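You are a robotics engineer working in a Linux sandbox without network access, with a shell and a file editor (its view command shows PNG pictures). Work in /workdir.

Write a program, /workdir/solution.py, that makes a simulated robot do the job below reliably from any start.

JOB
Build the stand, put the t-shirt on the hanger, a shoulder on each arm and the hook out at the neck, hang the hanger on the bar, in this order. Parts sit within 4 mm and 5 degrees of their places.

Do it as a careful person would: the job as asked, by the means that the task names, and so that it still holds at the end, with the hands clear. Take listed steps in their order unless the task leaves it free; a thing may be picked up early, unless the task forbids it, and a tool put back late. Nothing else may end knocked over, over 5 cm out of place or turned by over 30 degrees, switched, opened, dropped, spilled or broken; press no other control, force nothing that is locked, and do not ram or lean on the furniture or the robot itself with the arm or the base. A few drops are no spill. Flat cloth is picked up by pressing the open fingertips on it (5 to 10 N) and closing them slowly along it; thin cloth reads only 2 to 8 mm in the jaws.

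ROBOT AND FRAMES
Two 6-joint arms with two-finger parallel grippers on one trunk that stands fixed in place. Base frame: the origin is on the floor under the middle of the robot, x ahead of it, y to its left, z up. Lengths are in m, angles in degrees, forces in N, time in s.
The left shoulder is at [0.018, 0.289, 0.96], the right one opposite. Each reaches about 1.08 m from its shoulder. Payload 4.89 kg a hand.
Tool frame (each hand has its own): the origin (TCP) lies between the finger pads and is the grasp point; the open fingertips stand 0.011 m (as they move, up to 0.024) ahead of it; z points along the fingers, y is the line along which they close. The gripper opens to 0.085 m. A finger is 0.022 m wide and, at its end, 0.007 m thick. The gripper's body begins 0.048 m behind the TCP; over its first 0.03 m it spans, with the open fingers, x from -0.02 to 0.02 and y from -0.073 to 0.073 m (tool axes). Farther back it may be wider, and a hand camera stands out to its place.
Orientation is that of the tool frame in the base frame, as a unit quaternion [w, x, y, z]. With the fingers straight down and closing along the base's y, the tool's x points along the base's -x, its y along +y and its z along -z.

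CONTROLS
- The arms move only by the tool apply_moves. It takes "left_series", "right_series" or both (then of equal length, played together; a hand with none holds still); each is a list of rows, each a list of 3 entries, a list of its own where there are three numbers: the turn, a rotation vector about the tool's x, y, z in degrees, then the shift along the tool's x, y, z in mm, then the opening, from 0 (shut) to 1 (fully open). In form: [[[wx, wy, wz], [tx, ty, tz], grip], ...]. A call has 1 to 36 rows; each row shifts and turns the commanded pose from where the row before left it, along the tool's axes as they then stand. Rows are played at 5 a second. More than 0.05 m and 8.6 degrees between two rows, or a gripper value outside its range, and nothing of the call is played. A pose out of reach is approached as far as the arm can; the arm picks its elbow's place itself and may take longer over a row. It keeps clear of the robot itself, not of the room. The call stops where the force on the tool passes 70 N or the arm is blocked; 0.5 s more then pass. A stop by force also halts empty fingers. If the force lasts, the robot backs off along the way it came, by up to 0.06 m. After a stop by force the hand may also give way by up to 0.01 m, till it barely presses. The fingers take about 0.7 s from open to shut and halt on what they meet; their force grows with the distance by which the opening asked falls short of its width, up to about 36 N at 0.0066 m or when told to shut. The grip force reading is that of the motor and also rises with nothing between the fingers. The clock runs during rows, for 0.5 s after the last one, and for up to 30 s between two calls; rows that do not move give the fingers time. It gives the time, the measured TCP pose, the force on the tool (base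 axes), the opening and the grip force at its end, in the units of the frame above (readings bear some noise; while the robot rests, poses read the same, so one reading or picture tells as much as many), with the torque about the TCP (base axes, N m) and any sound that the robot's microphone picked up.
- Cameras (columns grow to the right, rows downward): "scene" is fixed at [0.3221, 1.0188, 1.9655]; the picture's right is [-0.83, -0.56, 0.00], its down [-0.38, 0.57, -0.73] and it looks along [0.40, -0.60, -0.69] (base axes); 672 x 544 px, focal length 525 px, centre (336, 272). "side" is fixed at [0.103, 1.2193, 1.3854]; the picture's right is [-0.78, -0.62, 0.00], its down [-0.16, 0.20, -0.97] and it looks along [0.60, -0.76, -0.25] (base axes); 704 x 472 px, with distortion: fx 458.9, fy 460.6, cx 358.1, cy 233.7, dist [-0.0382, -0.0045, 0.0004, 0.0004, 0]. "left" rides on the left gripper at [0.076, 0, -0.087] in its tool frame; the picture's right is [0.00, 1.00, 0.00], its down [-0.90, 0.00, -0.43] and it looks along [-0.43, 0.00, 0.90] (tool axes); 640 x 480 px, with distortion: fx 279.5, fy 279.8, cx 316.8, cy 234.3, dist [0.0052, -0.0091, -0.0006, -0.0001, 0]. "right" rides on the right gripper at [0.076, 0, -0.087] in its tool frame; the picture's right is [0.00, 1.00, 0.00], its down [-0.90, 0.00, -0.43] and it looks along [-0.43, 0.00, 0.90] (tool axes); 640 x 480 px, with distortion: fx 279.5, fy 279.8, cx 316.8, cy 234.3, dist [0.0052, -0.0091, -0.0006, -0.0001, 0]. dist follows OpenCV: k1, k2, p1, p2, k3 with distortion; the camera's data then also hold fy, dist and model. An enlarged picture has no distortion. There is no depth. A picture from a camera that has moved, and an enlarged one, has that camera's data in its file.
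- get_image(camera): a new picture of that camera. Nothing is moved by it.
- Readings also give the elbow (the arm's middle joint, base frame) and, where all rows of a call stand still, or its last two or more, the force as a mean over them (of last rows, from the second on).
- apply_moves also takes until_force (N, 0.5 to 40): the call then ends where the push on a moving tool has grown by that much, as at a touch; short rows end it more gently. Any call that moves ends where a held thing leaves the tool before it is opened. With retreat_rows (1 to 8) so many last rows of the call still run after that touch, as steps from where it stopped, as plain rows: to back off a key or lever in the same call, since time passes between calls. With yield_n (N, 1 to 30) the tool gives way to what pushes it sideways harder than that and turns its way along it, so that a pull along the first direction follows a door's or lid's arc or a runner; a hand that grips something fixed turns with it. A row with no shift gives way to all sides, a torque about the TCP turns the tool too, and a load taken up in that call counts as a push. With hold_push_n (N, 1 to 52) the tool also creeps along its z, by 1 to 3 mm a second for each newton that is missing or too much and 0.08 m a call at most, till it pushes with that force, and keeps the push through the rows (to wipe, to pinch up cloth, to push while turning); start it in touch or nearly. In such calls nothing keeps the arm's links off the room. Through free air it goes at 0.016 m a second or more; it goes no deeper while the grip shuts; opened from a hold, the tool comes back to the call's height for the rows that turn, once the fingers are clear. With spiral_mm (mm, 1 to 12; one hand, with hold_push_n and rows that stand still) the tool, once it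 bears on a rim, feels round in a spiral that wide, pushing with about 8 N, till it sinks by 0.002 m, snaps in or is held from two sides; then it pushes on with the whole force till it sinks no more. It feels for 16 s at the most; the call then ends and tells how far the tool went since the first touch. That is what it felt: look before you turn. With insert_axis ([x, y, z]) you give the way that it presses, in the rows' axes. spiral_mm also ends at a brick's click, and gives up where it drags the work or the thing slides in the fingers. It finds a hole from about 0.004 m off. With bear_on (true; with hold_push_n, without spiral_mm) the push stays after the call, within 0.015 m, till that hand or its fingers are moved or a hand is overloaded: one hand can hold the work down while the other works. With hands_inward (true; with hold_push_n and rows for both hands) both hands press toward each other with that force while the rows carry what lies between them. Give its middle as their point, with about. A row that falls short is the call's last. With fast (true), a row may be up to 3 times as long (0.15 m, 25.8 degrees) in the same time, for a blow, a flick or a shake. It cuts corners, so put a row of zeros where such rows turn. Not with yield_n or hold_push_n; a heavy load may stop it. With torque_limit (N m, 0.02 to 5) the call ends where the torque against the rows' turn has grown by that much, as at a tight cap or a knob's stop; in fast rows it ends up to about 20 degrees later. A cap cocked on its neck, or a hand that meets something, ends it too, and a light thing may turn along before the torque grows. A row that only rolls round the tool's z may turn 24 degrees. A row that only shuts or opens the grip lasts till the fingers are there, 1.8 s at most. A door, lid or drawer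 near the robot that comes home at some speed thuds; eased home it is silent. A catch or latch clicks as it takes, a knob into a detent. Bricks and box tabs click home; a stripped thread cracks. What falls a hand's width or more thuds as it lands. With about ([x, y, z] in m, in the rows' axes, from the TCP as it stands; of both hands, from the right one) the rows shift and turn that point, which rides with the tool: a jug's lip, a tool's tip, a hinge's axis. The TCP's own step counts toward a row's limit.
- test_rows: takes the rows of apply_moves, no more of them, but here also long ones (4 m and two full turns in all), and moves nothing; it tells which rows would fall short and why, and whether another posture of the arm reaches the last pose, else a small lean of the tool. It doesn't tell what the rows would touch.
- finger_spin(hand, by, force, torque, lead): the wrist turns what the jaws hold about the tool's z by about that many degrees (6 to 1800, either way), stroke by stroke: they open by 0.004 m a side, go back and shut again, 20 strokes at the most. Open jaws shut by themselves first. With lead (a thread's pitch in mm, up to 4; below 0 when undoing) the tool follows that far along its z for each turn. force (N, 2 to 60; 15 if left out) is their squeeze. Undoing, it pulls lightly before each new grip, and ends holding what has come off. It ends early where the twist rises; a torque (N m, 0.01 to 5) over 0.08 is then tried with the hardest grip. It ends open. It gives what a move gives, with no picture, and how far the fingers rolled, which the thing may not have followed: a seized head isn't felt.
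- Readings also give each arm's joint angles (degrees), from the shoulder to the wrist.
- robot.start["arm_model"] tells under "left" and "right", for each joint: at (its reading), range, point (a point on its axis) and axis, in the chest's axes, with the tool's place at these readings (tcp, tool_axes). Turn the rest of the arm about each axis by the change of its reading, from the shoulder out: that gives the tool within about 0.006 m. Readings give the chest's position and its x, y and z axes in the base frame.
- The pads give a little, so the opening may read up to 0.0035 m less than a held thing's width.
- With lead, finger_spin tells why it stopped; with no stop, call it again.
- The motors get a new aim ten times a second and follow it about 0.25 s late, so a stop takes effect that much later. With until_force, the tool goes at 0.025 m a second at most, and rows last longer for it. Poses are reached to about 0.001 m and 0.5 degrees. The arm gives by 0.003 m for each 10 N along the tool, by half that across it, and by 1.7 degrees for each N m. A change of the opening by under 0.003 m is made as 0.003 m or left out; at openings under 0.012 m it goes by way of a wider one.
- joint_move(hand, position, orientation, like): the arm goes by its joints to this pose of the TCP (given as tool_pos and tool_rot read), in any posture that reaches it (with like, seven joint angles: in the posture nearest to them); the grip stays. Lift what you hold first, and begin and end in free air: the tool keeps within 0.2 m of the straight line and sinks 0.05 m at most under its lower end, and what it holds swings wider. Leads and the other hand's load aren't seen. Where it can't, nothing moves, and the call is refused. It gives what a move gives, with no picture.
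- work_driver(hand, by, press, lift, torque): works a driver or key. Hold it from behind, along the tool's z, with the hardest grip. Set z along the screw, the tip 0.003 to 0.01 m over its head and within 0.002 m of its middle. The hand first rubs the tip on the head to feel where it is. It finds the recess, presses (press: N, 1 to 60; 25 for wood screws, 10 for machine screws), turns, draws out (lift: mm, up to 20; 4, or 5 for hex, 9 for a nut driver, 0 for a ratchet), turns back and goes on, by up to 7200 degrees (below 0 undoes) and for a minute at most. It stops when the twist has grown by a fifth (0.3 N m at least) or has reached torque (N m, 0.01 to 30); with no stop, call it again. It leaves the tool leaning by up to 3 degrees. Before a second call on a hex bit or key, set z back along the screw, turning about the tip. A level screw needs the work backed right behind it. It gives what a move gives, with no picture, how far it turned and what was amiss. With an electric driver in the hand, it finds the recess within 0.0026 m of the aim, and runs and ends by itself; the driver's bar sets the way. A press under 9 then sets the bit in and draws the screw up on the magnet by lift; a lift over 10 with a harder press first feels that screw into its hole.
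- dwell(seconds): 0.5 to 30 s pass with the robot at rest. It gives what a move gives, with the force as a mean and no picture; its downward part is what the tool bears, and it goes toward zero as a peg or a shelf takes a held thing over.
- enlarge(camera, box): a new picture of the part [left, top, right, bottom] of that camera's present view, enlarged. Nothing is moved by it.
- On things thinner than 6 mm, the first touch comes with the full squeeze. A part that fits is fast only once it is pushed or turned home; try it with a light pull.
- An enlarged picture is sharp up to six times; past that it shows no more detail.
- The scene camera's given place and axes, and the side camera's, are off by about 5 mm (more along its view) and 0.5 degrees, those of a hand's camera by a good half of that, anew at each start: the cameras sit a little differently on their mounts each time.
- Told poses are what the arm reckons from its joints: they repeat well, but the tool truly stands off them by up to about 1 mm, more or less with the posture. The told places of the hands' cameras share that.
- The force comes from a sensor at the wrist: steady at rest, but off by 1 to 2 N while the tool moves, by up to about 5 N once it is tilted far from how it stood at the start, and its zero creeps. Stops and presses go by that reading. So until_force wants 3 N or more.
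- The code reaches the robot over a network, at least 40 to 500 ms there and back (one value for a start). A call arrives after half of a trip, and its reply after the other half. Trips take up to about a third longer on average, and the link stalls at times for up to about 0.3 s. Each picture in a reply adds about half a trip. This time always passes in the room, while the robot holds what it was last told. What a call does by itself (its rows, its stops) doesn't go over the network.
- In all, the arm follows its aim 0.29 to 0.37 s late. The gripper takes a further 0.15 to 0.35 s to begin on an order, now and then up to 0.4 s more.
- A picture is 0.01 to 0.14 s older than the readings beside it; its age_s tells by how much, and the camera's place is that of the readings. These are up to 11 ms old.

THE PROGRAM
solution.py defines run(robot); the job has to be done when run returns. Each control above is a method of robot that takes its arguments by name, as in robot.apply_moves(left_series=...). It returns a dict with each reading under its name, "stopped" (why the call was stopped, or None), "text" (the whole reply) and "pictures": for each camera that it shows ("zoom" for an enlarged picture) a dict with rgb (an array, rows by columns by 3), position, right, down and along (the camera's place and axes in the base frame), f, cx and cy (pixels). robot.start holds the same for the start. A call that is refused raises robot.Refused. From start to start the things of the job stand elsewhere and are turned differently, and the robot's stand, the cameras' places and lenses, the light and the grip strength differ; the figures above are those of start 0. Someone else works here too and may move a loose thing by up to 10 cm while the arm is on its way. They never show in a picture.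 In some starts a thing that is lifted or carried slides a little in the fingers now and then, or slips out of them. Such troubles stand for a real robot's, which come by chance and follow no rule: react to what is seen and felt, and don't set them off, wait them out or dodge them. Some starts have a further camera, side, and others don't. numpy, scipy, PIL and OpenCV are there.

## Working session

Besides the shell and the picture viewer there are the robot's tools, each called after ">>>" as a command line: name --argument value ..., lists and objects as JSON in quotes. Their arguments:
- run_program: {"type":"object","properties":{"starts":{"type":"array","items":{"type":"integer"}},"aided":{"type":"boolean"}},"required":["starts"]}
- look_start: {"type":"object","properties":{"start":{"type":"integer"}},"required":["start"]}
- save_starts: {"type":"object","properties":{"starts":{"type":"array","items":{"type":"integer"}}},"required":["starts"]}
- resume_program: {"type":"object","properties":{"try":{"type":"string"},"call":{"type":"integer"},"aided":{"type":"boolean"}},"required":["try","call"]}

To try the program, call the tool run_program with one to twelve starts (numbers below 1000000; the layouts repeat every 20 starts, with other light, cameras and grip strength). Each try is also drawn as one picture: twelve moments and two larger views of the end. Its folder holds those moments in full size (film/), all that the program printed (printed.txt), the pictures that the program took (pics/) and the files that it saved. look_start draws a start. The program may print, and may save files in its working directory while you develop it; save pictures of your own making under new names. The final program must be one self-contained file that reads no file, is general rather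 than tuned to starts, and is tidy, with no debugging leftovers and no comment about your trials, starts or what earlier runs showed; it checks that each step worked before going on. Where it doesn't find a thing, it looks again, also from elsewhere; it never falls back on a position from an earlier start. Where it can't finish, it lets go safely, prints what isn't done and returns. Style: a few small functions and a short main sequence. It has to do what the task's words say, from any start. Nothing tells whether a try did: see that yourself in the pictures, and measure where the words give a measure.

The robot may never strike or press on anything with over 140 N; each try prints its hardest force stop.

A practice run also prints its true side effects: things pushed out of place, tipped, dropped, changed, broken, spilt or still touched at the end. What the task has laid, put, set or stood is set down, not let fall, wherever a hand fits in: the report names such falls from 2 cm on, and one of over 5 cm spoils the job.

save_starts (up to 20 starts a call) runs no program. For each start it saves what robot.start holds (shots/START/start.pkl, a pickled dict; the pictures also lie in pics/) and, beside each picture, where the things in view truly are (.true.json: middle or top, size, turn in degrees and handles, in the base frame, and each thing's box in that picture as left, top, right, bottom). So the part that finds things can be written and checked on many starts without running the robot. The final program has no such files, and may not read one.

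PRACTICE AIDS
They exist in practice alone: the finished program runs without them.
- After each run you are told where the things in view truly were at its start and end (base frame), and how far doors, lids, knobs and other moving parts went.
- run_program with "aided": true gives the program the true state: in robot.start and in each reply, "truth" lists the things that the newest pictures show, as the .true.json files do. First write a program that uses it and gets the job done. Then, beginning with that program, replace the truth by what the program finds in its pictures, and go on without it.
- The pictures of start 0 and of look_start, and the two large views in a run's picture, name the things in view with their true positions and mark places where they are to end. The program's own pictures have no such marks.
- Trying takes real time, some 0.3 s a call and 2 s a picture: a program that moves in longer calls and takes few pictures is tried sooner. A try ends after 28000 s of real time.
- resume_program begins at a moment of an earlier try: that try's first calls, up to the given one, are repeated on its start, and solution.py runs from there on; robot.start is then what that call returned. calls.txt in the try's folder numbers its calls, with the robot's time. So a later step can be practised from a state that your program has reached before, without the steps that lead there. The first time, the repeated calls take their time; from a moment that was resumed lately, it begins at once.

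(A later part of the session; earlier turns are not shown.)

>>> run_program --starts '[101,110,111,116,105,112,113,102,118,127,114,103]' --aided true

```text
start 101: the program ran to its end; ended at 240 s after 107 calls; force stops 0; side effects: cr joiner1 on the floor; cr hook1 on the floor; cr head1 on the floor; cr joiner2 on the floor; cr head2 on the floor; cr hanger is still touched; picture: runs/028_start101/film.png
truly, at the start (base frame, m): rail base middle [0.846, -0.191, 0.751], turned -90.0 degrees; steel tube middle [0.82, -0.505, 0.746], turned -100.0 degrees; steel tube middle [0.805, -0.588, 0.746], turned -100.0 degrees; tube joiner middle [0.551, -0.188, 0.758], turned -159.0 degrees; side hook middle [0.736, 0.078, 0.731], turned 166.0 degrees; post head middle [0.603, -0.012, 0.756], turned -25.0 degrees; steel tube middle [0.812, -0.547, 0.746], turned -100.0 degrees; steel tube middle [0.797, -0.629, 0.746], turned -100.0 degrees; tube joiner middle [0.631, -0.283, 0.758], turned 46.0 degrees; side hook middle [0.606, -0.069, 0.731], turned -164.0 degrees; post head middle [0.571, -0.258, 0.756], turned 177.0 degrees; top bar middle [0.79, -0.671, 0.746], turned -10.0 degrees; end knob middle [0.754, 0.193, 0.732], turned -142.0 degrees; end knob middle [0.625, -0.143, 0.732], turned 176.0 degrees; t-shirt middle [0.629, 0.29, 0.755], its own corners (two of the hem, then the upper outer ends) [[0.596, 0.273, 0.734], [0.562, 0.302, 0.721], [0.607, 0.245, 0.721], [0.542, 0.357, 0.721]], the middle of its top edge [0.671, 0.305, 0.722], 15% lying open; hanger middle [0.984, 0.307, 0.742], turned -97.0 degrees
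truly, at the end (base frame, m): rail base middle [0.846, -0.191, 0.751], turned -90.0 degrees; steel tube middle [0.82, -0.505, 0.746], turned -100.0 degrees; steel tube middle [0.805, -0.588, 0.746], turned -100.0 degrees; tube joiner middle [0.43, -0.228, 0.012], turned 15.0 degrees; side hook middle [0.405, 0.171, 0.011], turned -70.0 degrees; post head middle [0.539, -0.117, 0.013], turned -158.0 degrees; steel tube middle [0.812, -0.547, 0.746], turned -100.0 degrees; steel tube middle [0.797, -0.629, 0.746], turned -100.0 degrees; tube joiner middle [-0.142, -0.48, 0.012], turned 106.0 degrees; side hook middle [0.607, -0.069, 0.731], turned -164.0 degrees; post head middle [-0.038, -0.396, 0.012], turned -28.0 degrees; top bar middle [0.79, -0.671, 0.746], turned -10.0 degrees; end knob middle [0.801, 0.164, 0.732], turned 153.0 degrees; end knob middle [0.137, -0.092, 0.062], turned 119.0 degrees; t-shirt middle [0.682, 0.083, 0.736], its own corners (two of the hem, then the upper outer ends) [[0.787, 0.268, 0.726], [0.769, 0.068, 0.721], [0.729, -0.129, 0.721], [0.555, 0.186, 0.723]], the middle of its top edge [0.539, 0.044, 0.793], 40% lying open; hanger middle [0.292, 0.068, 0.742], turned 25.0 degrees

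start 110: the program ran to its end; ended at 246 s after 108 calls; force stops 0; side effects: cr joiner1 on the floor; cr hook1 on the floor; cr head1 on the floor; cr knob1 on the floor; cr joiner2 on the floor; cr hook2 on the floor; picture: runs/028_start110/film.png
truly, at the start (base frame, m): rail base middle [0.913, -0.038, 0.751], turned -94.0 degrees; steel tube middle [0.789, -0.389, 0.746], turned -86.0 degrees; steel tube middle [0.796, -0.473, 0.746], turned -86.0 degrees; tube joiner middle [0.566, -0.222, 0.758], turned -100.0 degrees; side hook middle [0.654, 0.189, 0.731], turned 110.0 degrees; post head middle [0.604, -0.005, 0.756], turned -42.0 degrees; steel tube middle [0.792, -0.431, 0.746], turned -86.0 degrees; steel tube middle [0.799, -0.515, 0.746], turned -86.0 degrees; tube joiner middle [0.672, -0.149, 0.758], turned 15.0 degrees; side hook middle [0.722, 0.036, 0.731], turned -66.0 degrees; post head middle [0.649, -0.308, 0.756], turned 75.0 degrees; top bar middle [0.802, -0.556, 0.746], turned 4.0 degrees; end knob middle [0.735, 0.206, 0.732], turned 78.0 degrees; end knob middle [0.621, 0.059, 0.732], turned -176.0 degrees; t-shirt middle [0.679, 0.39, 0.755], its own corners (two of the hem, then the upper outer ends) [[0.646, 0.373, 0.734], [0.612, 0.402, 0.721], [0.657, 0.345, 0.721], [0.592, 0.457, 0.721]], the middle of its top edge [0.721, 0.405, 0.722], 15% lying open; hanger middle [0.997, 0.413, 0.742], turned -96.0 degrees
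truly, at the end (base frame, m): rail base middle [0.913, -0.038, 0.751], turned -94.0 degrees; steel tube middle [0.789, -0.389, 0.746], turned -86.0 degrees; steel tube middle [0.796, -0.473, 0.746], turned -86.0 degrees; tube joiner middle [0.498, 0.222, 0.012], turned 148.0 degrees; side hook middle [0.321, 0.186, 0.011], turned -45.0 degrees; post head middle [0.339, 0.127, 0.012], turned 5.0 degrees; steel tube middle [0.792, -0.431, 0.746], turned -86.0 degrees; steel tube middle [0.799, -0.515, 0.746], turned -86.0 degrees; tube joiner middle [0.504, 0.112, 0.012], turned 14.0 degrees; side hook middle [0.536, 0.074, 0.008], turned 113.0 degrees; post head middle [0.649, -0.308, 0.756], turned 75.0 degrees; top bar middle [0.802, -0.556, 0.746], turned 4.0 degrees; end knob middle [-0.022, 0.731, 0.012], turned 16.0 degrees; end knob middle [0.317, 0.385, 0.012], turned 163.0 degrees; t-shirt middle [0.754, 0.084, 0.746], its own corners (two of the hem, then the upper outer ends) [[0.831, 0.248, 0.722], [0.745, 0.026, 0.724], [0.809, -0.023, 0.734], [0.638, 0.195, 0.726]], the middle of its top edge [0.603, 0.057, 0.77], 28% lying open; hanger middle [0.356, 0.084, 0.739], turned 18.0 degrees

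start 111: the program ran to its end; ended at 253 s after 118 calls; force stops 0; side effects: cr joiner1 on the floor; cr hook1 on the floor; cr head1 on the floor; cr knob1 on the floor; cr head2 on the floor; cr knob2 on the floor; picture: runs/028_start111/film.png
truly, at the start (base frame, m): rail base middle [0.901, -0.022, 0.751], turned -84.0 degrees; steel tube middle [0.722, -0.319, 0.746], turned -95.0 degrees; steel tube middle [0.714, -0.403, 0.746], turned -95.0 degrees; tube joiner middle [0.579, -0.046, 0.758], turned 108.0 degrees; side hook middle [0.661, 0.289, 0.731], turned -171.0 degrees; post head middle [0.693, 0.211, 0.756], turned 38.0 degrees; steel tube middle [0.718, -0.361, 0.746], turned -95.0 degrees; steel tube middle [0.71, -0.445, 0.746], turned -95.0 degrees; tube joiner middle [0.602, -0.229, 0.758], turned 92.0 degrees; side hook middle [0.688, 0.061, 0.731], turned 152.0 degrees; post head middle [0.602, 0.065, 0.756], turned 39.0 degrees; top bar middle [0.706, -0.486, 0.746], turned -5.0 degrees; end knob middle [0.708, -0.043, 0.732], turned -41.0 degrees; end knob middle [0.599, -0.147, 0.732], turned -152.0 degrees; t-shirt middle [0.679, 0.44, 0.755], its own corners (two of the hem, then the upper outer ends) [[0.646, 0.423, 0.734], [0.612, 0.452, 0.721], [0.657, 0.395, 0.721], [0.592, 0.507, 0.721]], the middle of its top edge [0.721, 0.455, 0.722], 15% lying open; hanger middle [0.92, 0.479, 0.742], turned -98.0 degrees
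truly, at the end (base frame, m): rail base middle [0.901, -0.022, 0.751], turned -84.0 degrees; steel tube middle [0.722, -0.319, 0.746], turned -95.0 degrees; steel tube middle [0.714, -0.403, 0.746], turned -95.0 degrees; tube joiner middle [0.486, 0.196, 0.012], turned 89.0 degrees; side hook middle [0.448, 0.683, 0.011], turned -14.0 degrees; post head middle [0.438, 0.302, 0.012], turned 122.0 degrees; steel tube middle [0.718, -0.361, 0.746], turned -95.0 degrees; steel tube middle [0.71, -0.445, 0.746], turned -95.0 degrees; tube joiner middle [0.166, -0.131, 0.058], turned 67.0 degrees; side hook middle [0.163, 0.107, 0.057], turned -47.0 degrees; post head middle [0.438, 0.065, 0.036], turned 26.0 degrees; top bar middle [0.706, -0.486, 0.746], turned -5.0 degrees; end knob middle [0.592, -0.159, 0.012], turned -60.0 degrees; end knob middle [0.813, -0.604, 0.012], turned 62.0 degrees; t-shirt middle [0.591, 0.249, 1.051], its own corners (two of the hem, then the upper outer ends) [[0.596, 0.261, 0.966], [0.591, 0.293, 0.787], [0.556, 0.185, 0.823], [0.607, 0.253, 1.357]], the middle of its top edge [0.642, 0.198, 1.072], 12% lying open; hanger middle [0.92, 0.479, 0.742], turned -98.0 degrees

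start 116: the program ran to its end; ended at 266 s after 112 calls; force stops 0; side effects: cr joiner1 on the floor; cr hook1 on the floor; cr head1 on the floor; cr knob1 on the floor; cr joiner2 on the floor; cr hook2 on the floor; picture: runs/028_start116/film.png
truly, at the start (base frame, m): rail base middle [0.915, 0.01, 0.751], turned -88.0 degrees; steel tube middle [0.781, -0.299, 0.746], turned -99.0 degrees; steel tube middle [0.768, -0.382, 0.746], turned -99.0 degrees; tube joiner middle [0.606, -0.146, 0.758], turned -57.0 degrees; side hook middle [0.582, 0.128, 0.731], turned -69.0 degrees; post head middle [0.633, 0.003, 0.756], turned -35.0 degrees; steel tube middle [0.774, -0.34, 0.746], turned -99.0 degrees; steel tube middle [0.761, -0.423, 0.746], turned -99.0 degrees; tube joiner middle [0.713, -0.148, 0.758], turned -42.0 degrees; side hook middle [0.704, 0.043, 0.731], turned 68.0 degrees; post head middle [0.673, -0.062, 0.756], turned -80.0 degrees; top bar middle [0.755, -0.465, 0.746], turned -9.0 degrees; end knob middle [0.742, 0.278, 0.732], turned 118.0 degrees; end knob middle [0.713, 0.193, 0.732], turned -64.0 degrees; t-shirt middle [0.679, 0.44, 0.755], its own corners (two of the hem, then the upper outer ends) [[0.646, 0.423, 0.734], [0.612, 0.452, 0.721], [0.657, 0.395, 0.721], [0.592, 0.507, 0.721]], the middle of its top edge [0.721, 0.455, 0.722], 15% lying open; hanger middle [0.967, 0.482, 0.742], turned -101.0 degrees
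truly, at the end (base frame, m): rail base middle [0.915, 0.01, 0.751], turned -88.0 degrees; steel tube middle [0.781, -0.299, 0.746], turned -99.0 degrees; steel tube middle [0.768, -0.382, 0.746], turned -99.0 degrees; tube joiner middle [0.377, -0.691, 0.012], turned -16.0 degrees; side hook middle [0.511, 0.112, 0.009], turned -178.0 degrees; post head middle [0.421, 0.003, 0.036], turned -7.0 degrees; steel tube middle [0.774, -0.34, 0.746], turned -99.0 degrees; steel tube middle [0.761, -0.423, 0.746], turned -99.0 degrees; tube joiner middle [0.49, -0.435, 0.012], turned 22.0 degrees; side hook middle [0.217, 0.119, 0.011], turned 80.0 degrees; post head middle [0.219, 0.048, 0.058], turned -111.0 degrees; top bar middle [0.755, -0.465, 0.746], turned -9.0 degrees; end knob middle [0.394, -0.009, 0.012], turned -109.0 degrees; end knob middle [0.693, 0.277, 0.012], turned 121.0 degrees; t-shirt middle [0.605, -0.175, 1.161], its own corners (two of the hem, then the upper outer ends) [[0.399, -0.144, 0.96], [0.642, -0.183, 0.873], [0.809, -0.21, 1.119], [0.474, -0.147, 1.296]], the middle of its top edge [0.707, -0.17, 1.353], 15% lying open; hanger middle [0.617, -0.171, 1.375], turned 176.0 degrees

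start 105: the program ran to its end; ended at 254 s after 106 calls; force stops 1, the hardest at 70 N; side effects: cr joiner1 on the floor; cr hook1 on the floor; cr head1 on the floor; cr joiner2 on the floor; cr hook2 on the floor; cr head2 on the floor; picture: runs/028_start105/film.png
truly, at the start (base frame, m): rail base middle [0.908, -0.017, 0.751], turned -83.0 degrees; steel tube middle [0.872, -0.32, 0.746], turned -98.0 degrees; steel tube middle [0.861, -0.403, 0.746], turned -98.0 degrees; tube joiner middle [0.694, 0.034, 0.758], turned 9.0 degrees; side hook middle [0.615, 0.236, 0.731], turned -180.0 degrees; post head middle [0.614, -0.2, 0.756], turned 49.0 degrees; steel tube middle [0.867, -0.361, 0.746], turned -98.0 degrees; steel tube middle [0.856, -0.444, 0.746], turned -98.0 degrees; tube joiner middle [0.613, -0.261, 0.758], turned -115.0 degrees; side hook middle [0.623, 0.055, 0.731], turned -76.0 degrees; post head middle [0.714, -0.09, 0.756], turned 58.0 degrees; top bar middle [0.85, -0.486, 0.746], turned -8.0 degrees; end knob middle [0.699, -0.149, 0.732], turned -68.0 degrees; end knob middle [0.773, 0.318, 0.732], turned 126.0 degrees; t-shirt middle [0.679, 0.44, 0.755], its own corners (two of the hem, then the upper outer ends) [[0.646, 0.423, 0.734], [0.612, 0.452, 0.721], [0.657, 0.395, 0.721], [0.592, 0.507, 0.721]], the middle of its top edge [0.721, 0.455, 0.722], 15% lying open; hanger middle [0.959, 0.437, 0.742], turned -82.0 degrees
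truly, at the end (base frame, m): rail base middle [0.908, -0.017, 0.751], turned -83.0 degrees; steel tube middle [0.872, -0.32, 0.746], turned -98.0 degrees; steel tube middle [0.861, -0.403, 0.746], turned -98.0 degrees; tube joiner middle [0.506, 0.357, 0.012], turned -17.0 degrees; side hook middle [0.38, 0.27, 0.009], turned -45.0 degrees; post head middle [0.492, -0.159, 0.012], turned 13.0 degrees; steel tube middle [0.867, -0.361, 0.746], turned -98.0 degrees; steel tube middle [0.856, -0.444, 0.746], turned -98.0 degrees; tube joiner middle [0.273, -0.135, 0.012], turned -104.0 degrees; side hook middle [0.427, 0.049, 0.011], turned -1.0 degrees; post head middle [0.434, -0.089, 0.036], turned 66.0 degrees; top bar middle [0.85, -0.486, 0.746], turned -8.0 degrees; end knob middle [0.645, -0.194, 0.732], turned -179.0 degrees; end knob middle [0.768, 0.316, 0.732], turned -164.0 degrees; t-shirt middle [0.619, -0.179, 1.142], its own corners (two of the hem, then the upper outer ends) [[0.523, -0.246, 0.919], [0.644, -0.201, 0.848], [0.733, -0.235, 1.085], [0.454, -0.168, 1.318]], the middle of its top edge [0.705, -0.178, 1.337], 14% lying open; hanger middle [0.604, -0.169, 1.374], turned 178.0 degrees

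start 112: the program ran to its end; ended at 247 s after 112 calls; force stops 0; side effects: cr joiner1 on the floor; cr hook1 on the floor; cr head1 on the floor; cr knob1 on the floor; cr joiner2 on the floor; cr head2 on the floor; picture: runs/028_start112/film.png
truly, at the start (base frame, m): rail base middle [0.888, 0.003, 0.751], turned -86.0 degrees; steel tube middle [0.799, -0.341, 0.746], turned -98.0 degrees; steel tube middle [0.787, -0.424, 0.746], turned -98.0 degrees; tube joiner middle [0.667, -0.083, 0.758], turned 2.0 degrees; side hook middle [0.581, 0.193, 0.731], turned 139.0 degrees; post head middle [0.707, 0.103, 0.756], turned -75.0 degrees; steel tube middle [0.793, -0.382, 0.746], turned -98.0 degrees; steel tube middle [0.78, -0.465, 0.746], turned -98.0 degrees; tube joiner middle [0.575, -0.275, 0.758], turned 94.0 degrees; side hook middle [0.624, 0.071, 0.731], turned -159.0 degrees; post head middle [0.625, -0.149, 0.756], turned -9.0 degrees; top bar middle [0.774, -0.507, 0.746], turned -8.0 degrees; end knob middle [0.726, 0.284, 0.732], turned -157.0 degrees; end knob middle [0.705, 0.003, 0.732], turned -31.0 degrees; t-shirt middle [0.679, 0.44, 0.755], its own corners (two of the hem, then the upper outer ends) [[0.646, 0.423, 0.734], [0.612, 0.452, 0.721], [0.657, 0.395, 0.721], [0.592, 0.507, 0.721]], the middle of its top edge [0.721, 0.455, 0.722], 15% lying open; hanger middle [1.012, 0.449, 0.742], turned -88.0 degrees
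truly, at the end (base frame, m): rail base middle [0.888, 0.003, 0.751], turned -86.0 degrees; steel tube middle [0.799, -0.341, 0.746], turned -98.0 degrees; steel tube middle [0.787, -0.424, 0.746], turned -98.0 degrees; tube joiner middle [0.452, -0.027, 0.012], turned -10.0 degrees; side hook middle [0.221, 0.103, 0.011], turned 112.0 degrees; post head middle [0.323, -0.438, 0.012], turned -15.0 degrees; steel tube middle [0.793, -0.382, 0.746], turned -98.0 degrees; steel tube middle [0.78, -0.465, 0.746], turned -98.0 degrees; tube joiner middle [0.47, 0.06, 0.012], turned -8.0 degrees; side hook middle [0.19, 0.072, 0.057], turned -1.0 degrees; post head middle [0.517, -0.204, 0.013], turned 57.0 degrees; top bar middle [0.774, -0.507, 0.746], turned -8.0 degrees; end knob middle [1.062, 0.727, 0.012], turned 155.0 degrees; end knob middle [0.606, 0.264, 0.012], turned 89.0 degrees; t-shirt middle [0.678, 0.084, 0.736], its own corners (two of the hem, then the upper outer ends) [[0.727, 0.305, 0.722], [0.821, 0.037, 0.722], [0.777, -0.089, 0.729], [0.506, 0.152, 0.703]], the middle of its top edge [0.57, 0.036, 0.793], 44% lying open; hanger middle [0.326, 0.051, 0.739], turned 26.0 degrees

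start 113: the program ran to its end; ended at 228 s after 105 calls; force stops 1, the hardest at 103 N; side effects: cr hook1 on the floor; cr head1 on the floor; cr knob1 on the floor; cr joiner2 on the floor; cr head2 on the floor; cr knob2 on the floor; picture: runs/028_start113/film.png
truly, at the start (base frame, m): rail base middle [0.927, -0.067, 0.751], turned -91.0 degrees; steel tube middle [0.936, -0.385, 0.746], turned -106.0 degrees; steel tube middle [0.913, -0.466, 0.746], turned -106.0 degrees; tube joiner middle [0.685, -0.362, 0.758], turned -106.0 degrees; side hook middle [0.693, 0.154, 0.731], turned 17.0 degrees; post head middle [0.763, 0.026, 0.756], turned 8.0 degrees; steel tube middle [0.925, -0.425, 0.746], turned -106.0 degrees; steel tube middle [0.902, -0.506, 0.746], turned -106.0 degrees; tube joiner middle [0.672, -0.178, 0.758], turned -143.0 degrees; side hook middle [0.675, -0.056, 0.731], turned -11.0 degrees; post head middle [0.659, -0.288, 0.756], turned 102.0 degrees; top bar middle [0.89, -0.546, 0.746], turned -16.0 degrees; end knob middle [0.594, -0.068, 0.732], turned 83.0 degrees; end knob middle [0.696, -0.113, 0.732], turned 77.0 degrees; t-shirt middle [0.729, 0.39, 0.755], its own corners (two of the hem, then the upper outer ends) [[0.696, 0.373, 0.734], [0.662, 0.402, 0.721], [0.707, 0.345, 0.721], [0.642, 0.457, 0.721]], the middle of its top edge [0.771, 0.405, 0.722], 15% lying open; hanger middle [0.999, 0.378, 0.742], turned -78.0 degrees
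truly, at the end (base frame, m): rail base middle [0.927, -0.067, 0.751], turned -91.0 degrees; steel tube middle [0.936, -0.385, 0.746], turned -106.0 degrees; steel tube middle [0.913, -0.466, 0.746], turned -106.0 degrees; tube joiner middle [0.685, -0.362, 0.758], turned -106.0 degrees; side hook middle [0.427, 0.112, 0.009], turned 41.0 degrees; post head middle [0.547, 0.089, 0.012], turned -57.0 degrees; steel tube middle [0.925, -0.425, 0.746], turned -106.0 degrees; steel tube middle [0.902, -0.506, 0.746], turned -106.0 degrees; tube joiner middle [0.532, -0.213, 0.012], turned -113.0 degrees; side hook middle [0.675, -0.057, 0.731], turned -11.0 degrees; post head middle [-0.033, -0.275, 0.012], turned 83.0 degrees; top bar middle [0.89, -0.546, 0.746], turned -16.0 degrees; end knob middle [0.226, 0.232, 0.012], turned 15.0 degrees; end knob middle [0.458, -0.106, 0.012], turned 162.0 degrees; t-shirt middle [0.788, 0.096, 0.739], its own corners (two of the hem, then the upper outer ends) [[0.889, 0.262, 0.722], [0.871, 0.054, 0.722], [0.826, -0.099, 0.721], [0.783, 0.246, 0.743]], the middle of its top edge [0.636, 0.059, 0.787], 33% lying open; hanger middle [0.369, 0.076, 0.742], turned 18.0 degrees

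start 102: the program crashed; ended at 123 s after 57 calls; force stops 0; side effects: cr joiner1 on the floor; cr hook1 on the floor; cr head1 on the floor; cr joiner2 on the floor; cr hook2 on the floor; cr head2 on the floor; picture: runs/028_start102/film.png
truly, at the start (base frame, m): rail base middle [0.882, -0.073, 0.751], turned -90.0 degrees; steel tube middle [0.805, -0.381, 0.746], turned -87.0 degrees; steel tube middle [0.809, -0.465, 0.746], turned -87.0 degrees; tube joiner middle [0.645, 0.21, 0.758], turned -97.0 degrees; side hook middle [0.748, 0.222, 0.731], turned 15.0 degrees; post head middle [0.697, -0.27, 0.756], turned 82.0 degrees; steel tube middle [0.807, -0.423, 0.746], turned -87.0 degrees; steel tube middle [0.811, -0.507, 0.746], turned -87.0 degrees; tube joiner middle [0.678, -0.11, 0.758], turned -131.0 degrees; side hook middle [0.686, -0.001, 0.731], turned -130.0 degrees; post head middle [0.703, -0.16, 0.756], turned 147.0 degrees; top bar middle [0.814, -0.548, 0.746], turned 3.0 degrees; end knob middle [0.597, 0.116, 0.732], turned -60.0 degrees; end knob middle [0.824, 0.264, 0.732], turned 96.0 degrees; t-shirt middle [0.729, 0.39, 0.755], its own corners (two of the hem, then the upper outer ends) [[0.696, 0.373, 0.734], [0.662, 0.402, 0.721], [0.707, 0.345, 0.721], [0.642, 0.457, 0.721]], the middle of its top edge [0.771, 0.405, 0.722], 15% lying open; hanger middle [1.046, 0.401, 0.742], turned -88.0 degrees
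truly, at the end (base frame, m): 
Traceback (most recent call last):
  File "solution.py", line 1973, in run
    try: assembly_test(rig) if n not in VARIANTS and 'DRY' not in globals() else shirt_test(rig,n)
                                                                                 ~~~~~~~~~~^^^^^^^
  File "solution.py", line 1961, in shirt_test
    dress(rig); pass_hanger(rig); centre_shirt(rig)
    ~~~~~^^^^^
  File "solution.py", line 1684, in dress
    retry(rig, step, times)
    ~~~~~^^^^^^^^^^^^^^^^^^
  File "solution.py", line 93, in retry
    return step(rig, attempt)
  File "solution.py", line 1556, in open_neck
    take_sleeve(rig)
    ~~~~~~~~~~~^^^^^
  File "solution.py", line 1448, in take_sleeve
    tip = sleeve_in([look_at(rig, 'left', spot, 0.9, from_above('left', spot, 0.36)) for spot in spots], middle)
  File "solution.py", line 1891, in sleeve_in
    rig=RIG[0]; p=np.array(shirt(rig)['corners'][0])
                           ~~~~~~~~~~^^^^^^^^^^^
TypeError: 'NoneType' object is not subscriptable

start 118: the program ran to its end; ended at 260 s after 108 calls; force stops 0; side effects: cr joiner1 on the floor; cr hook1 on the floor; cr head1 on the floor; cr joiner2 on the floor; cr hook2 on the floor; cr head2 on the floor; picture: runs/028_start118/film.png
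truly, at the start (base frame, m): rail base middle [0.916, -0.052, 0.751], turned -87.0 degrees; steel tube middle [0.789, -0.367, 0.746], turned -96.0 degrees; steel tube middle [0.78, -0.45, 0.746], turned -96.0 degrees; tube joiner middle [0.712, -0.055, 0.758], turned -129.0 degrees; side hook middle [0.759, 0.232, 0.731], turned 14.0 degrees; post head middle [0.613, 0.11, 0.756], turned -83.0 degrees; steel tube middle [0.785, -0.409, 0.746], turned -96.0 degrees; steel tube middle [0.776, -0.492, 0.746], turned -96.0 degrees; tube joiner middle [0.631, -0.099, 0.758], turned 137.0 degrees; side hook middle [0.673, 0.032, 0.731], turned 139.0 degrees; post head middle [0.584, 0.174, 0.756], turned -172.0 degrees; top bar middle [0.771, -0.534, 0.746], turned -6.0 degrees; end knob middle [0.577, 0.289, 0.732], turned -178.0 degrees; end knob middle [0.637, -0.158, 0.732], turned -29.0 degrees; t-shirt middle [0.679, 0.39, 0.755], its own corners (two of the hem, then the upper outer ends) [[0.646, 0.373, 0.734], [0.612, 0.402, 0.721], [0.657, 0.345, 0.721], [0.592, 0.457, 0.721]], the middle of its top edge [0.721, 0.405, 0.722], 15% lying open; hanger middle [0.956, 0.388, 0.742], turned -81.0 degrees
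truly, at the end (base frame, m): rail base middle [0.916, -0.052, 0.751], turned -87.0 degrees; steel tube middle [0.789, -0.367, 0.746], turned -96.0 degrees; steel tube middle [0.78, -0.45, 0.746], turned -96.0 degrees; tube joiner middle [0.387, 0.001, 0.012], turned -159.0 degrees; side hook middle [0.372, 0.223, 0.011], turned -9.0 degrees; post head middle [0.402, 0.156, 0.012], turned 56.0 degrees; steel tube middle [0.785, -0.409, 0.746], turned -96.0 degrees; steel tube middle [0.776, -0.492, 0.746], turned -96.0 degrees; tube joiner middle [0.422, -0.098, 0.038], turned 144.0 degrees; side hook middle [0.271, -0.075, 0.01], turned 131.0 degrees; post head middle [0.42, 0.172, 0.036], turned -150.0 degrees; top bar middle [0.771, -0.534, 0.746], turned -6.0 degrees; end knob middle [0.577, 0.293, 0.732], turned 112.0 degrees; end knob middle [0.811, -0.456, 0.012], turned -92.0 degrees; t-shirt middle [0.761, 0.106, 0.74], its own corners (two of the hem, then the upper outer ends) [[0.82, 0.298, 0.722], [0.836, 0.062, 0.721], [0.823, -0.06, 0.721], [0.676, 0.247, 0.723]], the middle of its top edge [0.616, 0.049, 0.78], 35% lying open; hanger middle [0.356, 0.049, 0.741], turned 26.0 degrees

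start 127: the program ran to its end; ended at 238 s after 101 calls; force stops 0; side effects: cr joiner1 on the floor; cr hook1 on the floor; cr head1 on the floor; cr knob1 on the floor; cr joiner2 on the floor; cr head2 on the floor; picture: runs/028_start127/film.png
truly, at the start (base frame, m): rail base middle [0.906, -0.087, 0.751], turned -91.0 degrees; steel tube middle [0.848, -0.406, 0.746], turned -72.0 degrees; steel tube middle [0.875, -0.486, 0.746], turned -72.0 degrees; tube joiner middle [0.691, -0.111, 0.758], turned 82.0 degrees; side hook middle [0.691, 0.234, 0.731], turned 100.0 degrees; post head middle [0.629, 0.164, 0.756], turned 148.0 degrees; steel tube middle [0.861, -0.446, 0.746], turned -72.0 degrees; steel tube middle [0.888, -0.525, 0.746], turned -72.0 degrees; tube joiner middle [0.634, -0.219, 0.758], turned 113.0 degrees; side hook middle [0.686, 0.077, 0.731], turned -143.0 degrees; post head middle [0.677, 0.006, 0.756], turned 97.0 degrees; top bar middle [0.901, -0.565, 0.746], turned 18.0 degrees; end knob middle [0.826, 0.212, 0.732], turned 62.0 degrees; end knob middle [0.635, -0.288, 0.732], turned -77.0 degrees; t-shirt middle [0.729, 0.39, 0.755], its own corners (two of the hem, then the upper outer ends) [[0.696, 0.373, 0.734], [0.662, 0.402, 0.721], [0.707, 0.345, 0.721], [0.642, 0.457, 0.721]], the middle of its top edge [0.771, 0.405, 0.722], 15% lying open; hanger middle [0.991, 0.378, 0.742], turned -88.0 degrees
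truly, at the end (base frame, m): rail base middle [0.906, -0.087, 0.751], turned -91.0 degrees; steel tube middle [0.848, -0.406, 0.746], turned -72.0 degrees; steel tube middle [0.875, -0.486, 0.746], turned -72.0 degrees; tube joiner middle [0.466, 0.173, 0.012], turned 171.0 degrees; side hook middle [0.276, 0.298, 0.008], turned -94.0 degrees; post head middle [0.366, -0.11, 0.012], turned -145.0 degrees; steel tube middle [0.861, -0.446, 0.746], turned -72.0 degrees; steel tube middle [0.888, -0.525, 0.746], turned -72.0 degrees; tube joiner middle [0.704, -0.429, 0.012], turned 87.0 degrees; side hook middle [0.122, 0.128, 0.057], turned 130.0 degrees; post head middle [0.449, -0.163, 0.012], turned 9.0 degrees; top bar middle [0.901, -0.565, 0.746], turned 18.0 degrees; end knob middle [0.581, 0.07, 0.012], turned -4.0 degrees; end knob middle [0.463, -0.449, 0.012], turned 45.0 degrees; t-shirt middle [0.589, 0.495, 0.687], its own corners (two of the hem, then the upper outer ends) [[0.582, 0.556, 0.439], [0.593, 0.345, 0.549], [0.58, 0.435, 0.722], [0.592, 0.546, 0.744]], the middle of its top edge [0.709, 0.48, 0.723], 17% lying open; hanger middle [0.991, 0.378, 0.742], turned -88.0 degrees

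start 114: the program ran to its end; ended at 263 s after 122 calls; force stops 0; side effects: cr joiner1 on the floor; cr head1 on the floor; cr knob1 on the floor; cr joiner2 on the floor; cr head2 on the floor; cr top is still touched; picture: runs/028_start114/film.png
truly, at the start (base frame, m): rail base middle [0.897, 0.083, 0.751], turned -93.0 degrees; steel tube middle [0.862, -0.228, 0.746], turned -97.0 degrees; steel tube middle [0.852, -0.311, 0.746], turned -97.0 degrees; tube joiner middle [0.713, -0.129, 0.758], turned -115.0 degrees; side hook middle [0.645, 0.336, 0.731], turned 156.0 degrees; post head middle [0.65, -0.045, 0.756], turned 82.0 degrees; steel tube middle [0.857, -0.27, 0.746], turned -97.0 degrees; steel tube middle [0.847, -0.353, 0.746], turned -97.0 degrees; tube joiner middle [0.672, 0.272, 0.758], turned 73.0 degrees; side hook middle [0.648, 0.171, 0.731], turned -119.0 degrees; post head middle [0.631, 0.1, 0.756], turned -7.0 degrees; top bar middle [0.842, -0.395, 0.746], turned -7.0 degrees; end knob middle [0.673, 0.008, 0.732], turned 117.0 degrees; end knob middle [0.57, 0.166, 0.732], turned -84.0 degrees; t-shirt middle [0.679, 0.54, 0.755], its own corners (two of the hem, then the upper outer ends) [[0.646, 0.523, 0.734], [0.612, 0.552, 0.721], [0.657, 0.495, 0.721], [0.592, 0.607, 0.721]], the middle of its top edge [0.721, 0.555, 0.722], 15% lying open; hanger middle [0.969, 0.581, 0.742], turned -83.0 degrees
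truly, at the end (base frame, m): rail base middle [0.897, 0.083, 0.751], turned -93.0 degrees; steel tube middle [0.862, -0.228, 0.746], turned -97.0 degrees; steel tube middle [0.852, -0.311, 0.746], turned -97.0 degrees; tube joiner middle [0.297, -0.294, 0.012], turned -47.0 degrees; side hook middle [0.647, 0.337, 0.731], turned 155.0 degrees; post head middle [0.433, -0.045, 0.036], turned 54.0 degrees; steel tube middle [0.857, -0.27, 0.746], turned -97.0 degrees; steel tube middle [0.847, -0.353, 0.746], turned -97.0 degrees; tube joiner middle [0.433, 0.078, 0.012], turned -153.0 degrees; side hook middle [0.648, 0.171, 0.731], turned -119.0 degrees; post head middle [0.487, 0.121, 0.012], turned -142.0 degrees; top bar middle [0.842, -0.395, 0.746], turned -7.0 degrees; end knob middle [0.454, -0.284, 0.012], turned 98.0 degrees; end knob middle [0.542, 0.238, 0.732], turned -147.0 degrees; t-shirt middle [0.592, 0.254, 1.072], its own corners (two of the hem, then the upper outer ends) [[0.598, 0.255, 0.994], [0.618, 0.296, 0.811], [0.522, 0.228, 0.839], [0.612, 0.25, 1.358]], the middle of its top edge [0.609, 0.188, 1.082], 11% lying open; hanger middle [0.969, 0.581, 0.742], turned -83.0 degrees

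start 103: the program ran to its end; ended at 206 s after 84 calls; force stops 2, the hardest at 104 N; side effects: cr head1 on the floor; cr knob1 on the floor; cr joiner2 on the floor; cr hook2 on the floor; cr head2 on the floor; cr hanger is still touched; picture: runs/028_start103/film.png
truly, at the start (base frame, m): rail base middle [0.856, 0.036, 0.751], turned -79.0 degrees; steel tube middle [0.825, -0.268, 0.746], turned -99.0 degrees; steel tube middle [0.812, -0.351, 0.746], turned -99.0 degrees; tube joiner middle [0.606, -0.311, 0.758], turned 42.0 degrees; side hook middle [0.599, 0.352, 0.731], turned 38.0 degrees; post head middle [0.652, -0.025, 0.756], turned 159.0 degrees; steel tube middle [0.819, -0.31, 0.746], turned -99.0 degrees; steel tube middle [0.806, -0.393, 0.746], turned -99.0 degrees; tube joiner middle [0.615, -0.198, 0.758], turned 77.0 degrees; side hook middle [0.618, 0.165, 0.731], turned -11.0 degrees; post head middle [0.595, 0.042, 0.756], turned -31.0 degrees; top bar middle [0.8, -0.434, 0.746], turned -9.0 degrees; end knob middle [0.589, -0.108, 0.732], turned -118.0 degrees; end knob middle [0.762, 0.325, 0.732], turned -164.0 degrees; t-shirt middle [0.679, 0.49, 0.755], its own corners (two of the hem, then the upper outer ends) [[0.646, 0.473, 0.734], [0.612, 0.502, 0.721], [0.657, 0.445, 0.721], [0.592, 0.557, 0.721]], the middle of its top edge [0.721, 0.505, 0.722], 15% lying open; hanger middle [0.987, 0.521, 0.742], turned -107.0 degrees
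truly, at the end (base frame, m): rail base middle [0.856, 0.036, 0.751], turned -79.0 degrees; steel tube middle [0.825, -0.268, 0.746], turned -99.0 degrees; steel tube middle [0.812, -0.351, 0.746], turned -99.0 degrees; tube joiner middle [0.606, -0.311, 0.758], turned 42.0 degrees; side hook middle [0.598, 0.352, 0.731], turned 39.0 degrees; post head middle [0.724, -0.113, 0.013], turned -56.0 degrees; steel tube middle [0.819, -0.31, 0.746], turned -99.0 degrees; steel tube middle [0.806, -0.393, 0.746], turned -99.0 degrees; tube joiner middle [0.372, -0.688, 0.012], turned -8.0 degrees; side hook middle [0.613, 0.231, 0.011], turned 74.0 degrees; post head middle [0.251, -0.061, 0.013], turned -174.0 degrees; top bar middle [0.8, -0.434, 0.746], turned -9.0 degrees; end knob middle [0.314, -0.051, 0.012], turned -145.0 degrees; end knob middle [0.754, 0.297, 0.732], turned 5.0 degrees; t-shirt middle [0.696, 0.138, 0.741], its own corners (two of the hem, then the upper outer ends) [[0.737, 0.309, 0.725], [0.794, 0.093, 0.722], [0.786, -0.012, 0.733], [0.646, 0.316, 0.728]], the middle of its top edge [0.6, 0.072, 0.825], 36% lying open; hanger middle [0.31, 0.0, 0.765], turned 110.0 degrees
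```

```bash
cd /workdir; for n in 101 110 111 116 105 112; do echo "=== $n"; cut -c11-330 runs/028_start$n/log.txt | grep -v "cal \|thud" ; done
```

```text
=== 101
t=0.0] {'above': 0.01} 
t=65.6]    stop stopped in row 3 (right hand): the held thing left the tool; the commanded pose is now the measured one [] 
t=117.9] sleeve err [1,1,-1] 
t=140.7] neck az -87 at [67,2,-312] err [4,-5,5] -4 1.02 1.10
t=147.0] d gaps 0.0019 0.0016 F [0.6 2.1 0. ] neckR [-28,-0,10] sl ['-13,78,-68', '-18,136,-249', '-91,70,-221', '-19,92,303'] 
t=160.9] mouth gaps 0.0852 0.0016 F [0.2 1.3 0.5] neckR [-24,1,23] sl ['241,235,-70', '220,47,-74', '221,-93,-66', '143,285,-46'] 
t=182.4] pick left hanger 1.00 err [1,2,1] y-97 t90 gap 0.0065 #3:87
t=198.5] e gaps 0.0072 0.0016 F [-0.1  1.2  0.7] neckR [-24,2,23] tcp [-219,49,-164] FL [-2.8204  3.4929 -2.5971] TL [0.223  0.679  0.0684] hanger [-1,3,-0] tilt 97 dyaw 2 neckH [-233,51,-134] sl ['-387,-16,-333', '-456,9,48'] lean 12
t=204.8] i gaps 0.0065 0.0016 F [0.1 1.8 1.1] neckR [-21,10,20] tcp [156,32,-160] FL [-0.5109 -1.0004 -0.4337] TL [-0.0711 -0.0011  0.0863] hanger [1,-5,0] tilt 82 dyaw 1 neckH [126,36,-158] sl ['101,-64,-302', '-121,-56,-35'] 
t=210.9] !! the hanger did not go into the neck; trying again 
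t=212.9] re gaps 0.0072 0.0016 F [0.3 0.9 0.5] neckR [-15,8,19] tcp [-218,52,-164] FL [-5.6645 -0.475  -0.662 ] TL [-0.0525  0.7202 -0.0227] hanger [-1,-3,-1] tilt 85 dyaw 4 neckH [-223,49,-139] sl ['-347,-21,-370', '-352,-19,8'] 
t=219.2] ri gaps 0.0065 0.0016 F [-0.1  1.9  1. ] neckR [-19,10,20] tcp [152,28,-162] FL [-0.1144 -1.2001 -0.4968] TL [-0.1    -0.0202  0.0457] hanger [0,-3,-1] tilt 85 dyaw 1 neckH [123,31,-159] sl ['141,-72,-294', '-123,-48,-37'] 
t=225.3] !! the hanger did not go into the neck; trying again 
t=227.4] rre gaps 0.0067 0.0016 F [-0.2  1.4  0.4] neckR [-15,9,17] tcp [-217,52,-165] FL [-3.0675  0.6168 -1.4732] TL [-0.0035  0.59   -0.0362] hanger [-0,-3,-1] tilt 86 dyaw 4 neckH [-221,50,-141] sl ['-335,-21,-373', '-249,-19,1'] 
t=233.7] rri gaps 0.0065 0.0016 F [0.2 2.1 1.3] neckR [-13,9,16] tcp [154,27,-161] FL [-0.1995 -0.7048 -0.451 ] TL [-0.0993 -0.0108  0.023 ] hanger [0,-3,0] tilt 86 dyaw 0 neckH [131,27,-157] sl ['152,-75,-284', '-61,-73,0'] 
t=239.8] !! GAVE UP Failed('the hanger did not go into the neck') 
=== 110
t=0.0] {} 
t=122.2] sleeve err [-2,-0,-1] 
t=145.7] neck az -73 at [57,4,-317] err [8,12,-13] 9 0.92 1.28
t=152.6] d gaps 0.002 0.0025 F [ 0.1 -0.5 -0.3] neckR [-50,2,3] sl ['-58,68,-57', '-72,109,-239', '-64,13,-211', '-63,78,326'] 
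t=167.4] mouth gaps 0.0853 0.0025 F [ 0.1 -1.4 -1. ] neckR [-28,1,41] sl ['204,229,-72', '141,2,-70', '209,-30,-51', '163,304,-65'] 
t=186.5] pick left hanger 1.00 err [-2,1,1] y-96 t90 gap 0.0067 #3:82
t=203.5] e gaps 0.0065 0.0025 F [-0.5 -1.3 -1.1] neckR [-29,1,41] tcp [-219,51,-165] FL [ 0.3446  0.4027 -0.0953] TL [ 0.0213  0.0007 -0.1298] hanger [0,-3,0] tilt 89 dyaw -0 neckH [-242,41,-122] sl ['-408,-2,-258', '-469,-18,73'] lean 14
t=210.0] i gaps 0.0065 0.0025 F [-0.8 -1.2 -1.1] neckR [-19,30,33] tcp [162,26,-161] FL [ 0.1746 -0.6015  0.1331] TL [-0.0225  0.0102 -0.0221] hanger [2,-4,-0] tilt 88 dyaw -1 neckH [117,20,-141] sl ['27,-61,-264', '-148,-59,-39'] 
t=216.3] !! the hanger did not go into the neck; trying again 
t=218.5] re gaps 0.0065 0.0025 F [ 0.2 -1.4 -0.9] neckR [-11,10,41] tcp [-218,51,-165] FL [ 0.6641  0.6923 -0.7346] TL [-0.1396  0.0205 -0.0878] hanger [2,-3,-0] tilt 88 dyaw -0 neckH [-228,31,-128] sl ['-401,-7,-265', '-362,-15,39'] 
t=224.9] ri gaps 0.0065 0.0025 F [-0.8 -0.9 -0.9] neckR [-16,31,35] tcp [162,25,-159] FL [ 1.1234 -0.5954  0.4399] TL [ 0.0524 -0.0204 -0.1614] hanger [1,-4,-0] tilt 87 dyaw -1 neckH [118,17,-139] sl ['37,-63,-259', '-133,-69,-43'] 
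t=231.2] !! the hanger did not go into the neck; trying again 
t=233.4] rre gaps 0.0065 0.0025 F [-0.3 -1.8 -0.7] neckR [-10,12,42] tcp [-220,51,-163] FL [-0.3098 -0.3995  0.636 ] TL [0.0667 0.0298 0.0214] hanger [0,-4,-0] tilt 87 dyaw -1 neckH [-228,29,-124] sl ['-400,-7,-264', '-373,-18,12'] 
t=239.9] rri gaps 0.0065 0.0025 F [-0.9 -0.8 -1. ] neckR [-13,31,34] tcp [164,26,-161] FL [ 0.6356 -0.9942  0.1325] TL [-0.0275 -0.0005 -0.0982] hanger [1,-4,-0] tilt 87 dyaw -0 neckH [122,15,-139] sl ['43,-64,-258', '-121,-60,-48'] 
t=246.2] !! GAVE UP Failed('the hanger did not go into the neck') 
=== 111
t=0.0] {'above': 0.018, 'reach': 0.262} 
t=133.2] sleeve err [-2,1,-0] 
t=156.4] neck az -54 at [47,6,-321] err none 1.21 0.41
t=163.5] !! the neck is hidden; trying again 
t=175.7] neck az -127 at [69,-3,-325] err none 0.28 1.19
t=182.7] !! the neck is hidden; trying again 
t=195.0] neck az -48 at [60,7,-328] err [3,-37,11] -30 1.05 1.05
t=201.8] d gaps 0.0016 0.0 F [ 1.7 -0.9  5.1] neckR [-28,13,27] sl ['-49,98,-87', '-54,130,-265', '-96,25,-229', '-40,91,304'] 
t=206.0] !! the right hand missed the collar; trying again 
t=210.2] neck az -49 at [60,7,-328] err [4,-31,10] -25 1.08 1.09
t=217.4] d gaps 0.0016 0.0 F [ 1.9 -1.5  4.8] neckR [-30,12,23] sl ['-55,93,-84', '-60,125,-263', '-100,19,-227', '-45,86,307'] 
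t=222.0] !! the right hand missed the collar; trying again 
t=226.2] neck az -49 at [60,7,-328] err [4,-31,10] -25 1.09 1.07
t=233.2] d gaps 0.0016 0.0 F [ 2.3 -1.2  4.5] neckR [-29,14,22] sl ['-56,95,-85', '-61,126,-264', '-96,18,-228', '-45,87,306'] 
t=237.4] !! the right hand missed the collar; trying again 
t=241.7] neck az -51 at [58,7,-328] err [9,-44,4] -32 1.06 1.08
t=248.7] d gaps 0.0016 0.0 F [ 2.3 -1.2  4.7] neckR [-37,16,37] sl ['-44,111,-79', '-49,143,-258', '-84,35,-222', '-34,103,312'] 
t=252.9] !! GAVE UP Failed('the right hand missed the collar') 
=== 116
t=0.0] {'height': 0.045} 
t=140.9] sleeve err [-1,-1,-1] 
t=165.4] neck az -100 at [57,1,-318] err [8,-7,4] -6 0.53 1.14
t=172.2] d gaps 0.0016 0.0016 F [ 0.  -1.  -0.1] neckR [-31,2,10] sl ['-16,84,-61', '21,128,-243', '-68,87,-218', '1,88,306'] 
t=187.1] mouth gaps 0.0851 0.0016 F [-0.4 -0.9 -0.2] neckR [-15,0,30] sl ['226,262,-68', '227,32,-68', '221,-77,-56', '129,298,-55'] 
t=207.2] pick left hanger 1.00 err [-2,-1,1] y-101 t90 gap 0.0064 #3:81
t=222.8] e gaps 0.0064 0.0016 F [ 0.7 -0.8 -0.2] neckR [-16,0,30] tcp [-219,47,-163] FL [-0.1725  0.199   0.1437] TL [ 0.0102 -0.0001  0.0264] hanger [1,-0,-0] tilt 91 dyaw -1 neckH [-235,37,-134] sl ['-391,-8,-321', '-458,-9,59'] lean 6
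t=229.4] i gaps 0.0064 0.0021 F [-9.1 17.9 -1.8] neckR [-19,26,31] tcp [153,20,-151] FL [ 14.8184   1.0289 -15.1402] TL [ 0.1151 -0.2997  0.1393] hanger [2,-1,-0] tilt 90 dyaw -4 neckH [112,17,-134] sl ['108,-66,-277', '-150,-68,-48'] 
t=235.6] l gaps 0.0069 0.0016 F [-0.3  3.9 -1.1] neckR [-11,25,19] tcp [175,24,-38] FL [ 5.4738  0.3296 -1.6336] TL [-0.0102 -0.0705  0.0568] hanger [3,-1,-1] tilt 89 dyaw -4 neckH [145,21,-53] sl ['197,-61,-233', '-113,4,-83'] 
t=238.2] p gaps 0.0069 0.0016 F [ 0.  -2.5  0. ] neckR [-6,13,24] tcp [73,30,-26] FL [-0.668  -0.4994 -0.0669] TL [-0.0381  0.0098  0.0682] hanger [2,-1,-1] tilt 89 dyaw -5 neckH [47,20,-31] sl ['212,-63,-186', '-118,-0,-91'] 
t=247.2] q gaps 0.0069 0.0168 F [ 0.3 -1.4 -0.6] neckR [71,9,241] tcp [-108,-2,104] FL [-2.0412 -3.1294  0.0116] TL [ 0.0546 -0.0205  0.2871] hanger [3,-1,-1] tilt 49 dyaw -3 neckH [94,5,-45] sl ['199,-157,-212', '-139,11,-104'] 
t=263.8] z0 gaps 0.0851 0.0048 F [-0.3 -1.1 -1.4] neckR [44,10,148] tcp [-28,-0,52] FL [-2.0323 -3.9958 -1.0361] TL [ 0.2497 -0.1993  0.4138] hanger [1,-0,3] tilt 5 dyaw 1 neckH [89,8,-49] sl ['177,-23,-290', '-149,10,-89'] #4:57 measured [0.4,0.0,-4.4] -4.1 off 0.000
=== 105
t=0.0] {'height': 0.055, 'reach': 0.267} 
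t=55.5]    stop stopped in row 6 (right hand): the force on the tool passed its limit at 70 N (the readings are from after the [] 
t=127.3] sleeve err [1,1,-1] 
t=151.2] neck az -81 at [55,3,-316] err [-1,3,13] 3 1.23 1.21
t=158.4] d gaps 0.0021 0.0021 F [-3.8 -2.1 -0.2] neckR [-17,1,6] sl ['-43,83,-75', '-27,122,-257', '-107,39,-230', '-40,69,299'] 
t=173.6] mouth gaps 0.0851 0.0015 F [-1.6 -0.3 -0.2] neckR [-17,-0,10] sl ['208,264,-79', '247,63,-79', '222,-59,-80', '108,287,-70'] 
t=194.5] pick left hanger 1.00 err [1,1,1] y-82 t90 gap 0.0068 #3:84
t=210.4] e gaps 0.0068 0.0015 F [-1.7 -0.8  0.3] neckR [-17,0,9] tcp [-219,56,-164] FL [ 0.0036  0.4998 -0.224 ] TL [-0.0536  0.0199 -0.0057] hanger [-1,-0,-2] tilt 91 dyaw 1 neckH [-228,62,-147] sl ['-385,-23,-319', '-446,-12,40'] lean 6
t=217.2] i gaps 0.0068 0.0021 F [-12.6  18.2  -2.7] neckR [-16,7,15] tcp [151,20,-151] FL [ 14.4332   1.7643 -15.1483] TL [ 0.1567 -0.2496  0.1725] hanger [3,-2,-0] tilt 89 dyaw -5 neckH [128,24,-150] sl ['97,-80,-258', '-147,-47,-83'] 
t=223.8] l gaps 0.0072 0.0015 F [-1.2  2.3  0. ] neckR [-12,12,11] tcp [178,26,-38] FL [ 3.1778  0.3411 -0.5246] TL [-0.0052 -0.0498 -0.0198] hanger [0,-3,-2] tilt 86 dyaw 2 neckH [163,29,-50] sl ['149,-67,-228', '-103,-27,-105'] 
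t=226.6] p gaps 0.0068 0.0015 F [-2.5 -2.2 -0.3] neckR [-17,7,11] tcp [71,30,-24] FL [-1.0918 -0.1946  0.5386] TL [0.005  0.0401 0.0507] hanger [-1,-2,-2] tilt 87 dyaw 3 neckH [52,37,-31] sl ['156,-74,-213', '-114,-19,-107'] 
t=235.7] q gaps 0.0068 0.0167 F [-3.5 -1.7 -0.9] neckR [83,-12,263] tcp [-108,-1,103] FL [-0.48    0.2832 -1.1043] TL [-0.0896 -0.0349  0.0255] hanger [-0,-2,-3] tilt 46 dyaw 5 neckH [110,-13,-67] sl ['136,-219,-185', '-133,-19,-90'] 
t=253.1] !! GAVE UP Failed('the shirt does not sit on both arms of the hanger') #4:58 measured [2.7,0.0,-3.7] 2.9
=== 112
t=0.0] {'above': 0.018, 'tug': 0.025} 
t=19.2]    stop stopped in row 3 (left hand): the held thing left the tool; the commanded pose is now the measured one [] 
t=124.0] sleeve err [0,0,-1] 
t=146.0] neck az -89 at [51,2,-319] err [-3,10,-9] 11 0.92 1.27
t=152.6] d gaps 0.0014 0.0014 F [ 1.8 -5.6  2.4] neckR [-40,-2,2] sl ['-35,72,-49', '-28,118,-231', '-102,43,-204', '-41,75,324'] 
t=167.1] mouth gaps 0.0853 0.0014 F [-1.7 -2.6 -0.2] neckR [-28,5,27] sl ['206,282,-73', '231,13,-72', '218,-60,-63', '85,309,-69'] 
t=188.6] pick left hanger 1.00 err [-0,1,1] y-88 t90 gap 0.0068 #3:80
t=204.2] e gaps 0.0065 0.0014 F [-2.1 -2.6  0. ] neckR [-28,5,27] tcp [-219,51,-165] FL [0.5396 0.6003 0.2617] TL [ 0.1015 -0.0205 -0.1395] hanger [-0,-2,-1] tilt 91 dyaw -0 neckH [-233,52,-129] sl ['-388,-13,-314', '-430,-18,76'] 
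t=210.6] i gaps 0.0065 0.0014 F [ 0.5 -2.7  0. ] neckR [-18,18,22] tcp [161,26,-160] FL [ 0.3629 -0.9957  1.0425] TL [ 0.1355 -0.0401 -0.0365] hanger [0,-5,-1] tilt 87 dyaw 0 neckH [129,27,-150] sl ['84,-69,-285', '-110,-70,-21'] 
t=217.1] !! the hanger did not go into the neck; trying again 
t=219.3] re gaps 0.0065 0.0014 F [-1.6 -2.8 -0.3] neckR [-7,14,18] tcp [-218,50,-163] FL [0.7194 0.2    0.3499] TL [ 0.0301 -0.02   -0.1077] hanger [0,-5,-0] tilt 87 dyaw 0 neckH [-215,42,-141] sl ['-354,-15,-336', '-330,-21,24'] 
t=225.7] ri gaps 0.0065 0.0014 F [ 0.6 -2.8  0.1] neckR [-17,18,22] tcp [160,27,-161] FL [ 0.5471 -1.1986  0.6589] TL [ 0.0657 -0.0401 -0.0546] hanger [0,-4,-0] tilt 87 dyaw 0 neckH [129,27,-151] sl ['125,-66,-276', '-103,-68,-18'] 
t=231.8] !! the hanger did not go into the neck; trying again 
t=234.0] rre gaps 0.0065 0.0014 F [-1.7 -2.6  0.1] neckR [-9,15,14] tcp [-218,52,-164] FL [ 0.8982 -0.2005  0.4393] TL [ 0.0302 -0.0096 -0.13  ] hanger [0,-4,-0] tilt 87 dyaw -0 neckH [-213,48,-143] sl ['-342,-13,-341', '-234,-20,7'] 
t=240.4] rri gaps 0.0065 0.0014 F [-0.1 -3.3  0.4] neckR [-12,18,19] tcp [161,27,-160] FL [ 0.3309 -1.3985  0.6282] TL [ 0.0568 -0.0196 -0.0196] hanger [-0,-5,-1] tilt 87 dyaw 0 neckH [135,24,-148] sl ['139,-67,-275', '-78,-58,-11'] 
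t=246.6] !! GAVE UP Failed('the hanger did not go into the neck') 
```

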